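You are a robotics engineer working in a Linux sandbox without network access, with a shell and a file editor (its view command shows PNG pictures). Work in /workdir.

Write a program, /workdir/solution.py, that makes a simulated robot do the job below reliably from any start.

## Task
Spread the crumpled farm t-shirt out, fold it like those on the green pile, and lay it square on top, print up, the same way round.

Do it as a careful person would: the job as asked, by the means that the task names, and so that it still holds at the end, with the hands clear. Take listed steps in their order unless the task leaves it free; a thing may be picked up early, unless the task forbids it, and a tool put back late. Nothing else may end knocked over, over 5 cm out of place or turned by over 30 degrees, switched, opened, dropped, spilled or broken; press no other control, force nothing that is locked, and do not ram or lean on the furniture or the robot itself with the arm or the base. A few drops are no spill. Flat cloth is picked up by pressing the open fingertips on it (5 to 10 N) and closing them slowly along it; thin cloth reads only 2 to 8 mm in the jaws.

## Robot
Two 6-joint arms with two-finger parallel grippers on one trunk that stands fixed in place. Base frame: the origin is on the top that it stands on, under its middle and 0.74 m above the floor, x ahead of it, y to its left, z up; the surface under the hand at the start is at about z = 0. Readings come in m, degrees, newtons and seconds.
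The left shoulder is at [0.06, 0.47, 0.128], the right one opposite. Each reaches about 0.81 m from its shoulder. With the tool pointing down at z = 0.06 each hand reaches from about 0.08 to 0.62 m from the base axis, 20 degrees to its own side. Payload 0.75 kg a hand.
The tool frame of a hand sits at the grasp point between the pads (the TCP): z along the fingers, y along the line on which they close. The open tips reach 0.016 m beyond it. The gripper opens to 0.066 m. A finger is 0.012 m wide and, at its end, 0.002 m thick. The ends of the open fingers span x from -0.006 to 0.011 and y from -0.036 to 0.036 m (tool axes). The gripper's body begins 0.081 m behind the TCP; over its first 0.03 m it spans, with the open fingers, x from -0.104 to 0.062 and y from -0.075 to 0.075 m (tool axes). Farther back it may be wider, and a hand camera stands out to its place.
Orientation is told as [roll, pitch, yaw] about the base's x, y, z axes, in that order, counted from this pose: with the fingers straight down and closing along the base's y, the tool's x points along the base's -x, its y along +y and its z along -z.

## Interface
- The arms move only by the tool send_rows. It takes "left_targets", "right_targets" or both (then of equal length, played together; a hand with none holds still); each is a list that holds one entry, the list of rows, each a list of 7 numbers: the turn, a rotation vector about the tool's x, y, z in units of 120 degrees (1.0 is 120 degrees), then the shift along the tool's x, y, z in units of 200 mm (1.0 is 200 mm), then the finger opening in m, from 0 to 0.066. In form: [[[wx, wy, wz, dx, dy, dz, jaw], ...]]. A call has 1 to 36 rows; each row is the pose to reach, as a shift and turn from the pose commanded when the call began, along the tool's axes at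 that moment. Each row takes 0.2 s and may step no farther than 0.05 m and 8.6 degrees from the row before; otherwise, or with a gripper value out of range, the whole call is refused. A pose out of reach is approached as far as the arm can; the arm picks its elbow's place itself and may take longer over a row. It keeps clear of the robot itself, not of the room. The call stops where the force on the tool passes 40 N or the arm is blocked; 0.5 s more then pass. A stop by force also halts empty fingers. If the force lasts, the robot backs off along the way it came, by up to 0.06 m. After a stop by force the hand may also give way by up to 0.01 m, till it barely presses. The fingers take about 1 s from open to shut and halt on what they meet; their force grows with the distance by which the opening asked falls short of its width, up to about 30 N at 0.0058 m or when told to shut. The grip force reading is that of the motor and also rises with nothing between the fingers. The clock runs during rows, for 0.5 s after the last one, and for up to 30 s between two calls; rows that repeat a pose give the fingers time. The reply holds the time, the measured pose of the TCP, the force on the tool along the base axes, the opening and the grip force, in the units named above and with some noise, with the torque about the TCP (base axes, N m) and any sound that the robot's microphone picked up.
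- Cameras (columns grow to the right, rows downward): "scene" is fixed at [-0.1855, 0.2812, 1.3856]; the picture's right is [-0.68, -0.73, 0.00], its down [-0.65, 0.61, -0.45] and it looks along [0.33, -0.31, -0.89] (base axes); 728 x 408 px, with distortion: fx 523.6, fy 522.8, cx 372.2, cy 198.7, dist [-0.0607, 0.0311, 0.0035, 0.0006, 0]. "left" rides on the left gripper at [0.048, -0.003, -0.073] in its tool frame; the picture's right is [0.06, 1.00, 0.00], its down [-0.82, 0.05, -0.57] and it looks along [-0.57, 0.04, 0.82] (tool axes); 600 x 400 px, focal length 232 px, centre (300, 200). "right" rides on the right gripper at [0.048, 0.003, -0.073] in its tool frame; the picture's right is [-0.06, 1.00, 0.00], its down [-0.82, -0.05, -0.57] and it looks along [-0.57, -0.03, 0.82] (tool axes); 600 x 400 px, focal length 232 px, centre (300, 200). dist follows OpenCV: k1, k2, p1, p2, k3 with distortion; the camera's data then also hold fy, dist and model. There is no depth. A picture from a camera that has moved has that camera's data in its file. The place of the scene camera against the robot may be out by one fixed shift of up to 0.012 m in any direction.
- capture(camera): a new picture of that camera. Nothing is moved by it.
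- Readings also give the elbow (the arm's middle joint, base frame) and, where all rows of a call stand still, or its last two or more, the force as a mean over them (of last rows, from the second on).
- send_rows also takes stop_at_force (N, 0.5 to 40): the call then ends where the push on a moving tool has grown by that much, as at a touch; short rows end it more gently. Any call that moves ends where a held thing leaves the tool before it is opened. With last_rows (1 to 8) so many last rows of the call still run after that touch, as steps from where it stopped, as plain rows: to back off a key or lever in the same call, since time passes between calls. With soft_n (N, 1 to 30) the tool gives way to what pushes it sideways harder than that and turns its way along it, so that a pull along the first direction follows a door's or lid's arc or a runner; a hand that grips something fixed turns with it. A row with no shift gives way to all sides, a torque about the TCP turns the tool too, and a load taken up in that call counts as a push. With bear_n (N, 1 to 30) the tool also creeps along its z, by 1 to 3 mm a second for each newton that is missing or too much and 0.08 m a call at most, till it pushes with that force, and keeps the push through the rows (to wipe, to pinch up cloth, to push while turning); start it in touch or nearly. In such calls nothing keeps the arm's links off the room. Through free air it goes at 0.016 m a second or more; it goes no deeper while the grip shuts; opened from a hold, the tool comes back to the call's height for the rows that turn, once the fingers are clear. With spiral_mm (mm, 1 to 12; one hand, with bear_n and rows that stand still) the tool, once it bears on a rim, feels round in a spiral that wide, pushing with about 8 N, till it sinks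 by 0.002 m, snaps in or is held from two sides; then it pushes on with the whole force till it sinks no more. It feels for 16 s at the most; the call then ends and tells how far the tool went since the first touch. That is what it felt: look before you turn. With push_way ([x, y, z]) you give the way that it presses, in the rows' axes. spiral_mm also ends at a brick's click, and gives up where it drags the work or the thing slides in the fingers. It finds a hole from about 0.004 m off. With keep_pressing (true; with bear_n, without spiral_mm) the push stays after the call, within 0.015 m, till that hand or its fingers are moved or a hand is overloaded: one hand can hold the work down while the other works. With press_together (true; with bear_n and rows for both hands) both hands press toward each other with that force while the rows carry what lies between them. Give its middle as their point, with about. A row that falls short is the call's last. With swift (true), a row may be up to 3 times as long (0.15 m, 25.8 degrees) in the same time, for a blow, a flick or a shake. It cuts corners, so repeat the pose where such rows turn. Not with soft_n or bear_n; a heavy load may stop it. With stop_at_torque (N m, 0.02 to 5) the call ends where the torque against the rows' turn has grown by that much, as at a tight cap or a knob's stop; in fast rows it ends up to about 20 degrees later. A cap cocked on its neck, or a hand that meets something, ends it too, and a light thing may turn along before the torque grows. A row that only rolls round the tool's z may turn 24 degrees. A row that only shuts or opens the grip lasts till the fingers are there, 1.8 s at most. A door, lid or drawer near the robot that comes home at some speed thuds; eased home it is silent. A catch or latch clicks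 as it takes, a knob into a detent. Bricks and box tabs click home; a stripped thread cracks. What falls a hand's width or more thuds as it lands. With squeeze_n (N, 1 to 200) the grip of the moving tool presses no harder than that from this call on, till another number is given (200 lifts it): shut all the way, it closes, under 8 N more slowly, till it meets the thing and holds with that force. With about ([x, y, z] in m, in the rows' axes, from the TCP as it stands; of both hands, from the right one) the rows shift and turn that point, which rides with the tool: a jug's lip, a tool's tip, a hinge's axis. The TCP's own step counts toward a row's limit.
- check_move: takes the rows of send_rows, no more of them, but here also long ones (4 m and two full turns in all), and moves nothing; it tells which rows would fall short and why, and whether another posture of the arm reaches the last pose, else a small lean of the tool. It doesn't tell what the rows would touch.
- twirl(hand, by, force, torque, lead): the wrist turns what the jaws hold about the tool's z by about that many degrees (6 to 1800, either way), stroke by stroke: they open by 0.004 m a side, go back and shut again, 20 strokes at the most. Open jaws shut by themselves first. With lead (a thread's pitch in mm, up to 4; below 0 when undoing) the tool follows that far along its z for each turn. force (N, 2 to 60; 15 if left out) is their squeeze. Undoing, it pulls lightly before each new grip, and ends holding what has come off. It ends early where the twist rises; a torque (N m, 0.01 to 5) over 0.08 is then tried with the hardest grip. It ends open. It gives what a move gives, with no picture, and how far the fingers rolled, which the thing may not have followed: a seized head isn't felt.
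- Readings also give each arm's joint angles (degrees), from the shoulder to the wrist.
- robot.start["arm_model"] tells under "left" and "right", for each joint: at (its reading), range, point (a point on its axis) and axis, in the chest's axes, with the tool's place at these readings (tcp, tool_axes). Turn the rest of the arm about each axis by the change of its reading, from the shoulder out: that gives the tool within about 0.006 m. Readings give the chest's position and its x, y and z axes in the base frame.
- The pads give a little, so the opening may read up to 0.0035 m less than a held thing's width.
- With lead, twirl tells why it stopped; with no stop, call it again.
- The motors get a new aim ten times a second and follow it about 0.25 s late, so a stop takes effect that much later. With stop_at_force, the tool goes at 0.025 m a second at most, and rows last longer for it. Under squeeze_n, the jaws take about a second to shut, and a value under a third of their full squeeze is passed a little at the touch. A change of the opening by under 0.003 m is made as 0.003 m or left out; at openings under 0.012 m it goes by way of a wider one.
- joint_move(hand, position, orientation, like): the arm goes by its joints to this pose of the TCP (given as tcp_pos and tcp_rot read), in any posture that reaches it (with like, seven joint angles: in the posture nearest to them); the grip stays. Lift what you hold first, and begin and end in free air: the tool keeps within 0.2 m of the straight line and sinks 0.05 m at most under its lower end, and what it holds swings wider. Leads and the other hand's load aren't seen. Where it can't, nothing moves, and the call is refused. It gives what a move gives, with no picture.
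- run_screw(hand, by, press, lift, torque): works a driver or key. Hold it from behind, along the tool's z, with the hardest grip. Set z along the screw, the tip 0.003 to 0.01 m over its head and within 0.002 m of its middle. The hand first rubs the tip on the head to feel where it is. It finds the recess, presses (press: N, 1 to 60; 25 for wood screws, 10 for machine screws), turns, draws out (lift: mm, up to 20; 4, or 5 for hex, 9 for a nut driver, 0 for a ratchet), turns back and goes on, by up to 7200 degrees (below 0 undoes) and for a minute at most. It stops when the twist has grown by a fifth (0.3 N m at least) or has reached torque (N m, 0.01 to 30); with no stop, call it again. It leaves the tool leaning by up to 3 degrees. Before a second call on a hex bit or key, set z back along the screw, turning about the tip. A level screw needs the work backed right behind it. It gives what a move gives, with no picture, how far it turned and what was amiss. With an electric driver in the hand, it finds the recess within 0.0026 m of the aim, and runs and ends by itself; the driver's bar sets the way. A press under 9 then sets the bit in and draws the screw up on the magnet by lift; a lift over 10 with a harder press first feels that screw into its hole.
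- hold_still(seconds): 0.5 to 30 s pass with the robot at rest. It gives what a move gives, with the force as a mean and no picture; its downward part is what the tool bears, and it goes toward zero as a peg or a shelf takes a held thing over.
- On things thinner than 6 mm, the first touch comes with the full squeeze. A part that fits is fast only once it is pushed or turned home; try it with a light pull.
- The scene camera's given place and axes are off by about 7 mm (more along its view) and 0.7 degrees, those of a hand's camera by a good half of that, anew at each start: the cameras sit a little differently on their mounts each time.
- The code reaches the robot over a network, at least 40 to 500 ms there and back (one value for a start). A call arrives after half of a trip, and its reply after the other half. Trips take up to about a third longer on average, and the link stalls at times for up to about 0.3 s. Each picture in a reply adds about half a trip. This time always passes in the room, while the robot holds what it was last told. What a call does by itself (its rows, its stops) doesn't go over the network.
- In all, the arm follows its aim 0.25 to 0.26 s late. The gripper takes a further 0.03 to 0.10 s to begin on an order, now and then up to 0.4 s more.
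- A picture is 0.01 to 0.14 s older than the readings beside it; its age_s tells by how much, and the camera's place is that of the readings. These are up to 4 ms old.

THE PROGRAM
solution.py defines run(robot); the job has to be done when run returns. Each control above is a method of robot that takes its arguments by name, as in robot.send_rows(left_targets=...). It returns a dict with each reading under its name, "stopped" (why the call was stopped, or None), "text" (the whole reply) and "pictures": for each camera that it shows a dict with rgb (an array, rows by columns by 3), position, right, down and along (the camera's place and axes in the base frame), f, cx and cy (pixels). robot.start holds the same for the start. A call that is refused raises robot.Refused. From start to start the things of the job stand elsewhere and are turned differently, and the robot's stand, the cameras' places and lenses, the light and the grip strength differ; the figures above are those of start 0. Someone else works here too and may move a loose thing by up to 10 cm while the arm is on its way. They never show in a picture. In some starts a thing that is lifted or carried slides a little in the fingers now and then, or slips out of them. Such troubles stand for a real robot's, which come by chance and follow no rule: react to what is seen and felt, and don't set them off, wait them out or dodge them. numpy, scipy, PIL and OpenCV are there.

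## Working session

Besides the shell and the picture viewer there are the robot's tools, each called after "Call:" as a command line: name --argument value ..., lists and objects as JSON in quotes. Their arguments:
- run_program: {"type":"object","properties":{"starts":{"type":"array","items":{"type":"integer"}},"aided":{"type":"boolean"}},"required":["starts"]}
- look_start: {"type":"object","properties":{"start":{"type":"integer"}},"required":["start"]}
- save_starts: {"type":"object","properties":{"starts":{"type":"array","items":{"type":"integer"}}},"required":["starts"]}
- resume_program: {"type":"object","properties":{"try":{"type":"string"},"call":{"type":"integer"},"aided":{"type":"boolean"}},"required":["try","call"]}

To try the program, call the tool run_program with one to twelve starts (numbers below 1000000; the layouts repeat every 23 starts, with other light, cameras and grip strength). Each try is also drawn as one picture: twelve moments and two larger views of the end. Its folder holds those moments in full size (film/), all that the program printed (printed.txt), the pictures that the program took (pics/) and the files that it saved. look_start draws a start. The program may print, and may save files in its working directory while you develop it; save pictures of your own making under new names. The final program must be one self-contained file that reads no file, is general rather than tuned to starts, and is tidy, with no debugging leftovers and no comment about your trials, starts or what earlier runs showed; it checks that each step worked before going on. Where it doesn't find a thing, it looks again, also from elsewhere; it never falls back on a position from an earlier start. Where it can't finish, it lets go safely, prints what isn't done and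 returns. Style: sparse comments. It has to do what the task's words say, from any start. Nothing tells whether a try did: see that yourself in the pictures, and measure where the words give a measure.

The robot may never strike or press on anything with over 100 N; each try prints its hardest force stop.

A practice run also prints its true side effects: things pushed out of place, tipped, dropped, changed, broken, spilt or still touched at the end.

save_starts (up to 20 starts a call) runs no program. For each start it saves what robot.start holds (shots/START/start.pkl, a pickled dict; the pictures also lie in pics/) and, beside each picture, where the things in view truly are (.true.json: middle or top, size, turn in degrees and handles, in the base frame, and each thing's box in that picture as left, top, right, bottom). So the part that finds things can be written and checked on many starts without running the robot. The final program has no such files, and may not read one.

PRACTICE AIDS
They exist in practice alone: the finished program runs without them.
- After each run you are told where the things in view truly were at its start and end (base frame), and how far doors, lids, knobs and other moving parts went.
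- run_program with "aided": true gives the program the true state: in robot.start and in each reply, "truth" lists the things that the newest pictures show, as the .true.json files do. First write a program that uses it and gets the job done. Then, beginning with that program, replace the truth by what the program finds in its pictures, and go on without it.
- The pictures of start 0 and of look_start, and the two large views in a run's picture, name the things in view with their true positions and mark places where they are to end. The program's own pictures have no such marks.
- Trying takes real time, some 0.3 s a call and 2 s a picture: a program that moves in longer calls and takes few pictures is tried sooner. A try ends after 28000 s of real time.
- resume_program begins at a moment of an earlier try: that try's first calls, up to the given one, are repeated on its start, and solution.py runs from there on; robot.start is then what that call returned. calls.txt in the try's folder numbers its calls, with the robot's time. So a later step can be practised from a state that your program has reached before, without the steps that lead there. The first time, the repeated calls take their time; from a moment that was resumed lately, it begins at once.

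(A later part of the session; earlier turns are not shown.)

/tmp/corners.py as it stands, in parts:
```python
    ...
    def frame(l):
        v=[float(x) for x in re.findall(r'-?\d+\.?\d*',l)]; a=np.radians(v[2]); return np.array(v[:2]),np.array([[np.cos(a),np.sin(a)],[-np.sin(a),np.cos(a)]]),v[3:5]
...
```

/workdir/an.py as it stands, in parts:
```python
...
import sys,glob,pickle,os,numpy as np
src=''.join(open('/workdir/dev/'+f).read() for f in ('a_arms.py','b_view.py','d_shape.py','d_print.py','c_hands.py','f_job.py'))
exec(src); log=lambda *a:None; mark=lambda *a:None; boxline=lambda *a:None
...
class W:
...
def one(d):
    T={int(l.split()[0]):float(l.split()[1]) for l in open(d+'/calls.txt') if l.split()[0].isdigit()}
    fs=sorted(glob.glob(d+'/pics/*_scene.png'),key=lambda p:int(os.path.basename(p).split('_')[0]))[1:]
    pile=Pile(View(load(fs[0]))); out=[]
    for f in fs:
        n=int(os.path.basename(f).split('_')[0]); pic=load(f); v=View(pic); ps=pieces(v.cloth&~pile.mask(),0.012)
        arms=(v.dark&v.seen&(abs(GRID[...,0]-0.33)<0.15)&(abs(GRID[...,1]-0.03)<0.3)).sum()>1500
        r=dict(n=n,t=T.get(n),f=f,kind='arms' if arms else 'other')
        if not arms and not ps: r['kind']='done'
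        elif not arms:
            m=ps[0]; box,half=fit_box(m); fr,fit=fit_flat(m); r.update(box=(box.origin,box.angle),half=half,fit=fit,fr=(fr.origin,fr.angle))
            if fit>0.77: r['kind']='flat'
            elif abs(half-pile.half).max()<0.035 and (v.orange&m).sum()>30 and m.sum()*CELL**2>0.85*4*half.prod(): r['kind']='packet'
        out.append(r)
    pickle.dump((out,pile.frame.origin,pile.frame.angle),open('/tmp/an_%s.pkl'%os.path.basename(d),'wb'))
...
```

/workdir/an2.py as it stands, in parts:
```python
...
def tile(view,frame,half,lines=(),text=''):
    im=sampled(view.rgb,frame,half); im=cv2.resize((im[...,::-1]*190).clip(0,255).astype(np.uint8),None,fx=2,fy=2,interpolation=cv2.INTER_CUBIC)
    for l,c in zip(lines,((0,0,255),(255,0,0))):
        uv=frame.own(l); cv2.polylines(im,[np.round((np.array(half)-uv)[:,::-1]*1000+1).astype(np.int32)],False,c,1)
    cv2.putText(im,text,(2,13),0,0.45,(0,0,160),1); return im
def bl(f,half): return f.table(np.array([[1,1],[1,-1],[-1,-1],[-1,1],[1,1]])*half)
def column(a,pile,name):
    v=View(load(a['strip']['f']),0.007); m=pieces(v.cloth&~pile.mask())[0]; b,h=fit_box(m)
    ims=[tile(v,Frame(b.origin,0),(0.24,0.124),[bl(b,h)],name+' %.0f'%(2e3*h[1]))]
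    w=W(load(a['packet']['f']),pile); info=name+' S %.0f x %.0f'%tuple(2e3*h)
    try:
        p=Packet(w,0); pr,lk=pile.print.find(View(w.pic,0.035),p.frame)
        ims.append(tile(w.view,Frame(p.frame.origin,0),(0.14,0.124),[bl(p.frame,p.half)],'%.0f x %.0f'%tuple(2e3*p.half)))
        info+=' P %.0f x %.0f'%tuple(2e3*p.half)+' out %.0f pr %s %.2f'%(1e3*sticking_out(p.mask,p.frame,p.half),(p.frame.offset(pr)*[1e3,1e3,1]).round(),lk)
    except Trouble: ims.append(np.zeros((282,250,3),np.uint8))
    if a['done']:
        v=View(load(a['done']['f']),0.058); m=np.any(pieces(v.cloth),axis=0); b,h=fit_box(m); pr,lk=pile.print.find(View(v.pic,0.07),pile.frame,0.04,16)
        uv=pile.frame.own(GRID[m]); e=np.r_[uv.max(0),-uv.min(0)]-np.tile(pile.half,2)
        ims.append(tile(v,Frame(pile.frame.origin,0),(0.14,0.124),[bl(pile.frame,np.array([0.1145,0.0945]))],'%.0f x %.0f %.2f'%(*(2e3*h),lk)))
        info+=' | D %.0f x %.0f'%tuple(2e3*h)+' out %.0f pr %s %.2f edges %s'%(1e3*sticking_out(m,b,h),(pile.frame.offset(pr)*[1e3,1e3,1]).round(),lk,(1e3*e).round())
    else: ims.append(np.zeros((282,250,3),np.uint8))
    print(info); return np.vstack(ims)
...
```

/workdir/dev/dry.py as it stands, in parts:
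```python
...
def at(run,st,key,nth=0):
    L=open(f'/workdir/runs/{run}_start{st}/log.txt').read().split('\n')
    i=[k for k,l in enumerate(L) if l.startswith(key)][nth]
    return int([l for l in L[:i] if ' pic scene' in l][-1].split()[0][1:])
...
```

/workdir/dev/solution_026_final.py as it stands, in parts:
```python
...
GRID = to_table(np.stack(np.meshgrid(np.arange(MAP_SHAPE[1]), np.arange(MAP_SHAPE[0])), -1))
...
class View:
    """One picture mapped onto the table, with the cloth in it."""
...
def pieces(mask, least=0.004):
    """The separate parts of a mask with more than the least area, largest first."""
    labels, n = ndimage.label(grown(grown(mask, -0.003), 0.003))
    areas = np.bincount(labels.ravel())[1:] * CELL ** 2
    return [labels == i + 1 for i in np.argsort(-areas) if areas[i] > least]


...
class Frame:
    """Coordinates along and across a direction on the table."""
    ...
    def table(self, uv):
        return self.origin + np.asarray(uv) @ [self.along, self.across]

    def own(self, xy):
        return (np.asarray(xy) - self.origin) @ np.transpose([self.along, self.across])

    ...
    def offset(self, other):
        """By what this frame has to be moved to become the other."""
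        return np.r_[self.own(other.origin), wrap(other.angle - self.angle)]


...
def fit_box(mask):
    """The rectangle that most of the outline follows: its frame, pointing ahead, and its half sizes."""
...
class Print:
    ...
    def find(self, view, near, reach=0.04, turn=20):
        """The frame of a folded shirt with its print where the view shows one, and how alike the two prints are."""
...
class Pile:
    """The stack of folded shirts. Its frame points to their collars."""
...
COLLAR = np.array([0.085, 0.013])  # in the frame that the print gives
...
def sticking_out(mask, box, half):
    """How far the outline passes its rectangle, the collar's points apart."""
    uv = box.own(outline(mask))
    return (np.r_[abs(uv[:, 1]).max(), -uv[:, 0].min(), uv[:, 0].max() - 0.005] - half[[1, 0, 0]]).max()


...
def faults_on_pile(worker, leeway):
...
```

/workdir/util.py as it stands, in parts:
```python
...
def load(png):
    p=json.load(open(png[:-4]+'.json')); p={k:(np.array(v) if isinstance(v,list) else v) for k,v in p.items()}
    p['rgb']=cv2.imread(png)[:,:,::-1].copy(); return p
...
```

```bash
cd /workdir; cat > /tmp/end.py <<'E'
import sys,glob,os,re; sys.path.insert(0,'/workdir')
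from an2 import *
run=sys.argv[1]; tiles=[]
for st in sys.argv[3:]:
    d=f'/workdir/runs/{run}_start{st}'
    fs=sorted(glob.glob(d+'/pics/*_scene.png'),key=lambda p:int(os.path.basename(p).split('_')[0]))
    pile=Pile(View(load(fs[1]))); pic=load(fs[-1])
    v=View(pic,0.058); m=np.any(pieces(v.cloth),axis=0); b,h=fit_box(m); pr,lk=pile.print.find(View(v.pic,0.07),pile.frame,0.04,16)
    uv=pile.frame.own(GRID[m]); e=np.r_[uv.max(0),-uv.min(0)]-[0.1145,0.0945,0.1145,0.0945]
    print(st,'size %.0f x %.0f'%tuple(2e3*h),'angle %.1f'%(b.angle-pile.frame.angle),'out %.0f'%(1e3*sticking_out(m,b,h)),'print',(pile.frame.offset(pr)*[1e3,1e3,1]).round(),'like %.2f'%lk,'collar %.0f'%(1e3*pile.frame.own(pr.table(COLLAR))[1]),'edges vs true size (far,left,near,right)',(1e3*e).round(),faults_on_pile(W(pic,pile),0))
    t=tile(v,Frame(pile.frame.origin,0),(0.15,0.14),[bl(pile.frame,np.array([0.1145,0.0945]))],'')
    t=cv2.resize(t,None,fx=1.5,fy=1.5,interpolation=cv2.INTER_CUBIC); cv2.putText(t,st,(4,20),0,0.7,(0,0,160),2); tiles.append(t)
while len(tiles)%4: tiles.append(np.zeros_like(tiles[0]))
cv2.imwrite(sys.argv[2],np.vstack([np.hstack(tiles[i:i+4]) for i in range(0,len(tiles),4)]))
E
OMP_NUM_THREADS=1 python /tmp/end.py 026 /tmp/end26.jpg $(seq 1012 1023)
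```

```text
1012 size 221 x 178 angle 1.2 out 3 print [ 8. -3. -4.] like 0.92 collar 4 edges vs true size (far,left,near,right) [ 4. -1. -3. -6.] []
1013 size 214 x 198 angle 0.0 out 4 print [ -6. -23.  -1.] like 0.90 collar -11 edges vs true size (far,left,near,right) [-1. -3. -3. 16.] []
1014 size 224 x 177 angle 2.1 out 5 print [14. -3.  1.] like 0.88 collar 11 edges vs true size (far,left,near,right) [6. 1. 0. 1.] ['it is not smooth on the pile']
1015 size 230 x 203 angle 1.1 out 4 print [ 12. -24.   0.] like 0.90 collar -11 edges vs true size (far,left,near,right) [13.  9. -1. 12.] []
1016 size 213 x 175 angle 0.2 out 3 print [  5. -12.  -7.] like 0.93 collar -9 edges vs true size (far,left,near,right) [ -1.  -0.  -8. -10.] []
1017 size 231 x 187 angle 1.2 out 11 print [14.  2. -4.] like 0.91 collar 9 edges vs true size (far,left,near,right) [10. 10. -1.  7.] []
1018 size 217 x 193 angle -1.7 out 5 print [  2. -15. -11.] like 0.93 collar -18 edges vs true size (far,left,near,right) [-6. -5.  2. 17.] ["its edges are not over the pile's"]
1019 size 225 x 219 angle -5.7 out 7 print [ 4. -3. -4.] like 0.89 collar 4 edges vs true size (far,left,near,right) [ 2. 24. 10. 12.] ["its edges are not over the pile's", 'it is not square on the pile', 'it is wider than the pile', 'it is not smooth on the pile']
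1020 size 219 x 193 angle -0.2 out 10 print [-3. 13. -5.] like 0.94 collar 18 edges vs true size (far,left,near,right) [-0.  1. -1. 14.] ["its collar is not over the pile's"]
1021 size 222 x 184 angle -2.5 out 5 print [ 8. -5. -1.] like 0.90 collar 7 edges vs true size (far,left,near,right) [ 5. -1. -0.  4.] []
1022 size 230 x 190 angle 0.1 out 4 print [  7. -13.  -4.] like 0.94 collar -6 edges vs true size (far,left,near,right) [8. 3. 5. 3.] []
1023 size 222 x 192 angle 0.0 out 4 print [  1. -17.  -4.] like 0.92 collar -10 edges vs true size (far,left,near,right) [ 1.  2. -0.  7.] []
```

View /tmp/end26.jpg

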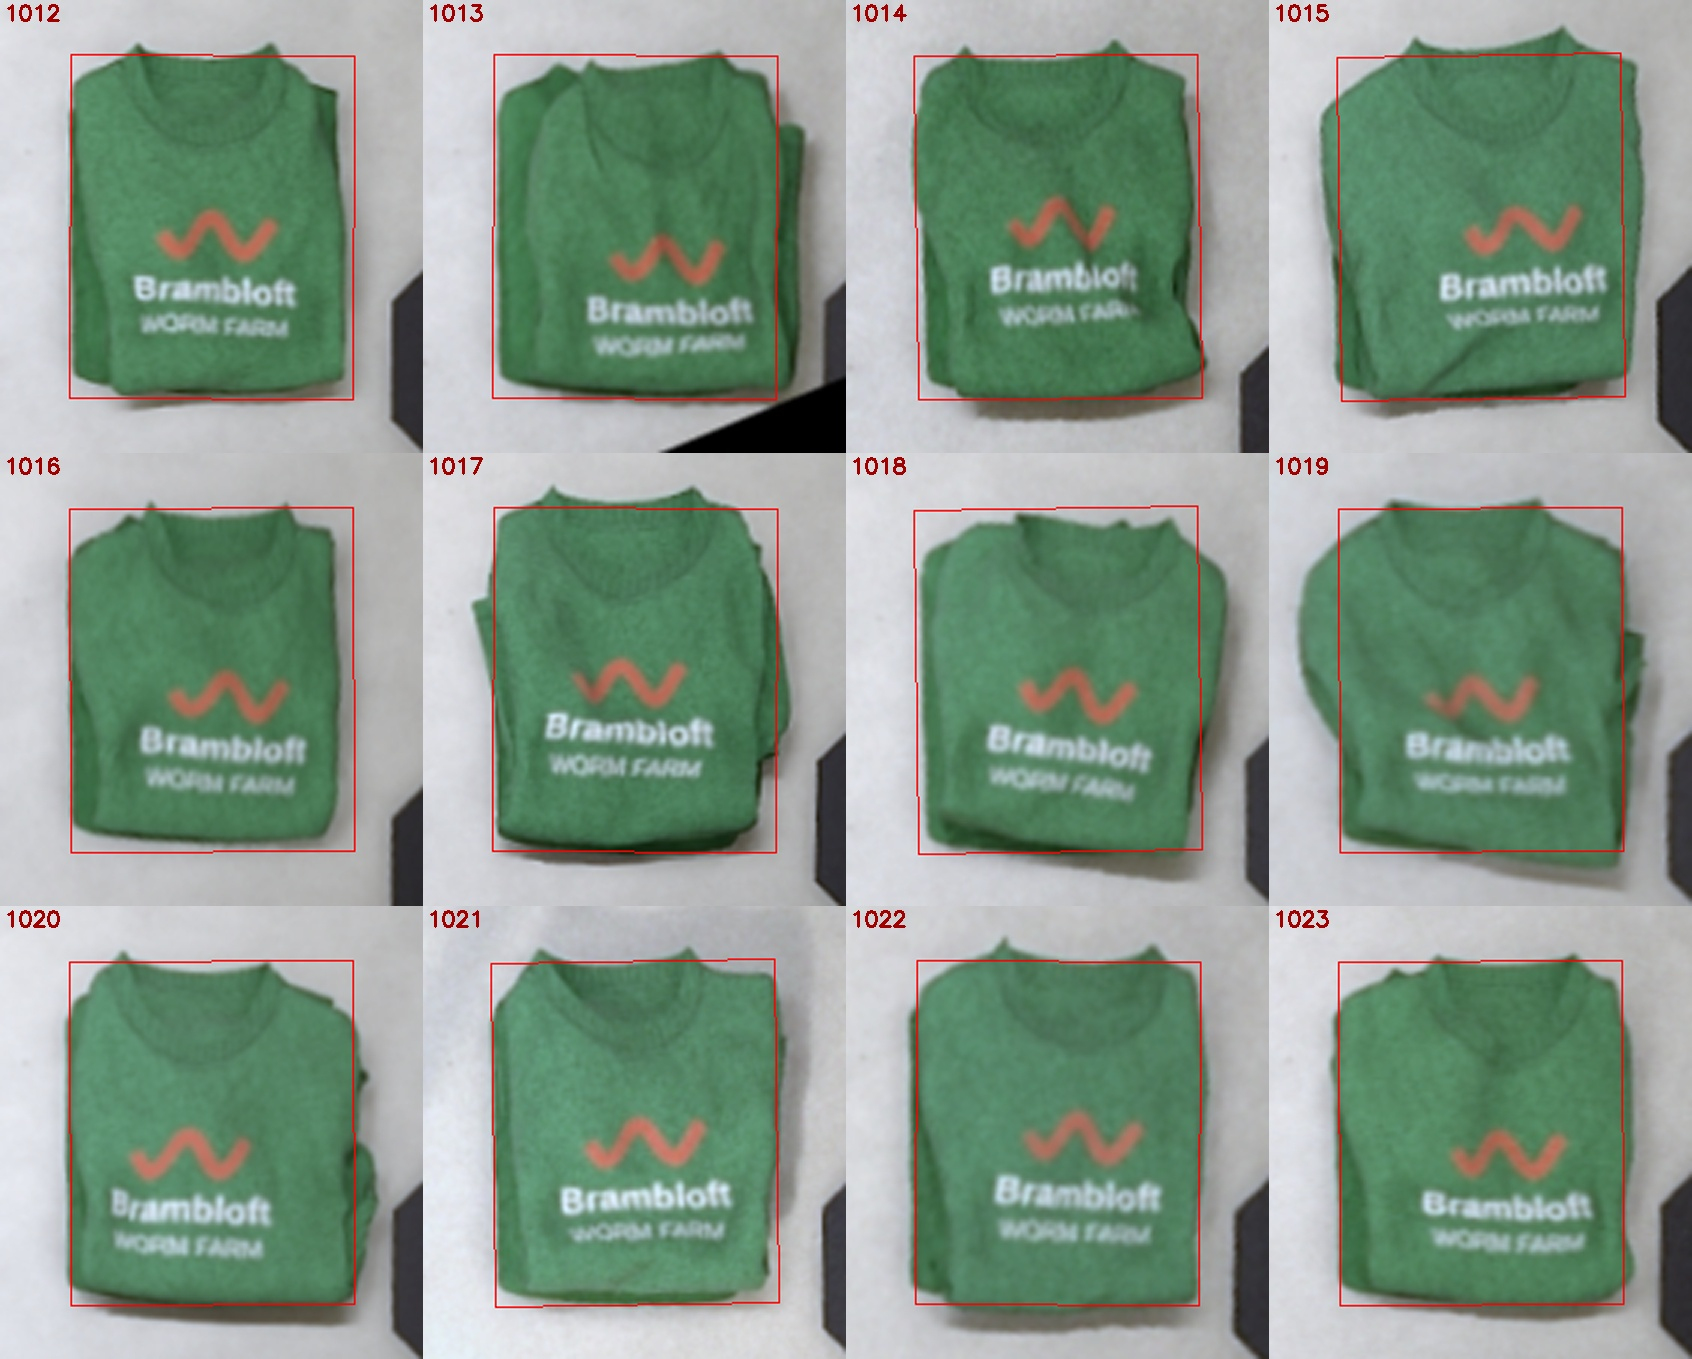

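```bash
cd /workdir; cmp solution.py dev/solution_026_final.py && cmp solution.py runs/026_start1012/solution.py && echo "same file as tried"; head -5 runs/026_start1013/calls.txt | cut -c1-220; for s in $(seq 1012 1023); do echo "$s: $(cut -d' ' -f3- runs/026_start$s/calls.txt | grep -iE 'stop|slip|left the|thud|block|short' | sed -E 's/[0-9.]+/#/g' | cut -c1-110 | sort | uniq -c | sort -rn | head -4 | tr '\n' ';')"; done; ls runs/026_start1018/film | tail -4; grep -n '#' solution.py; grep -nE 'open\(|import|log\(|mark\(|truth' solution.py
```

```text
same file as tried
1 2.4 s send_rows
2 2.6 s capture
3 3.3 s capture
4 3.9 s capture
5 8.2 s send_rows
1012: 
1013: 
1014: 
1015: 
1016: 
1017: 
1018: 
1019: 
1020: 
1021: 
1022: 
1023: 
08_2041s.png
09_2083s.png
10_2170s.png
11_2185s.png
18:# The gripper as balls: x, y, z in the tool frame, radius.
241:# The table seen from above: row 0 is farthest ahead, column 0 farthest left.
365:# Half a t-shirt, from the middle of the hem round to the neck: along its axis, across it.
776:        # A slack grip tightens when it is given a new limit.
842:COLLAR = np.array([0.085, 0.013])  # in the frame that the print gives
899:        # Straight up, so that the cloth peels off the pile and does not drag it.
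965:            # It would end print up; hanging it from the left sleeve turns it over.
1025:    # A fold widens once it is let go; the second one makes up the strip's width.
1031:    # The fold's loop takes up cloth.
1179:    # How the fingers lean, along and across the packet: as taken, behind the pile, lifted and on the pile.
1207:    # Lengthwise, so that the folds stay shut, and so high that the trailing cloth does not pull the pile along.
1222:    # The outstretched left arm sags as it draws back.
2:from contextlib import suppress
4:import cv2
5:import numpy as np
6:from scipy import ndimage, optimize
7:from scipy.spatial import cKDTree
8:from scipy.spatial.transform import Rotation
358:    light = np.log(rgb[:, band].sum(-1) + 20)
```

View /workdir/runs/026_start1018/film.png

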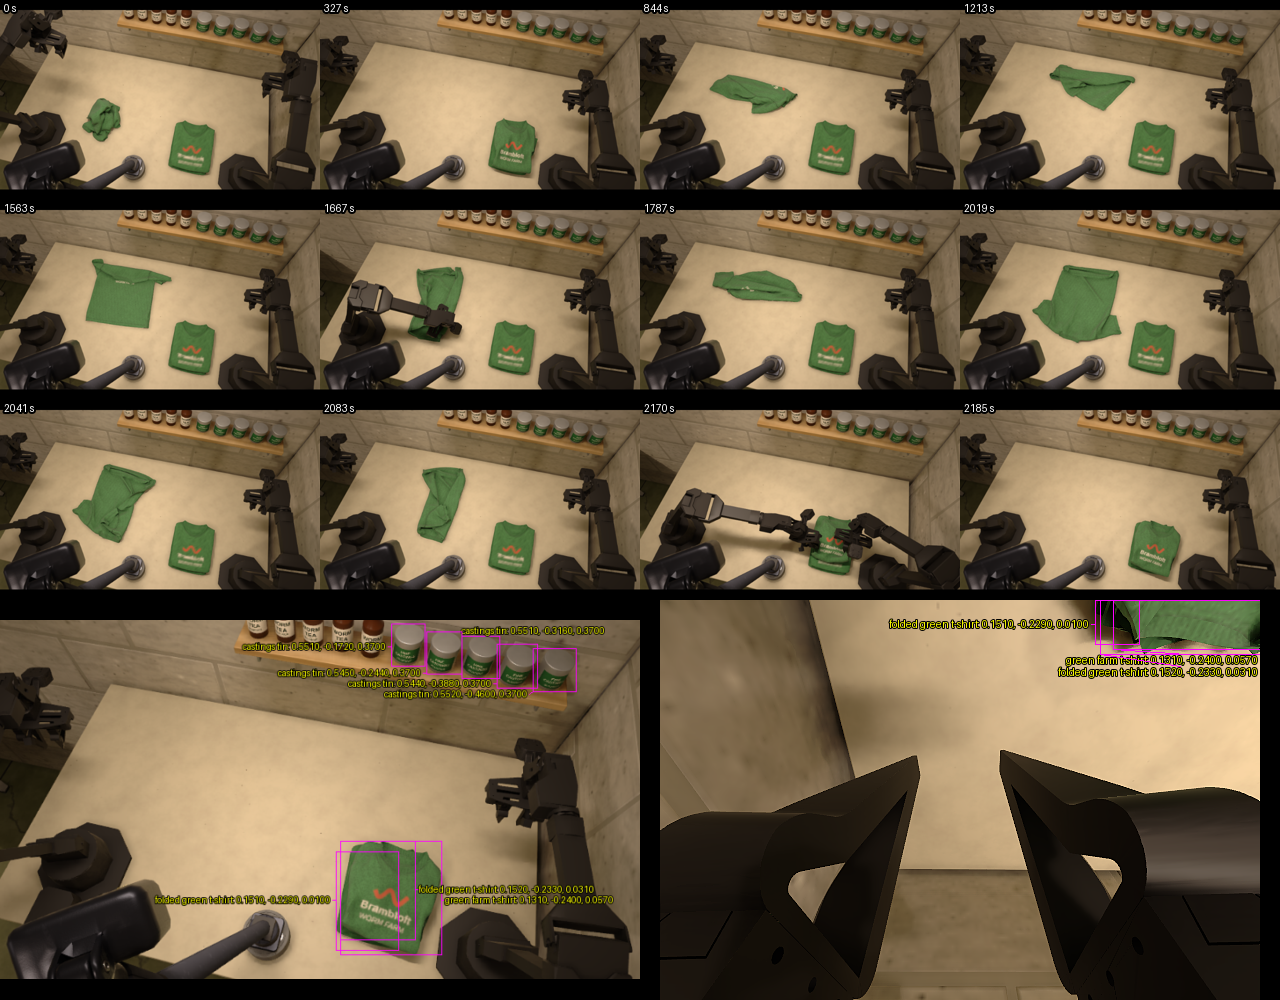

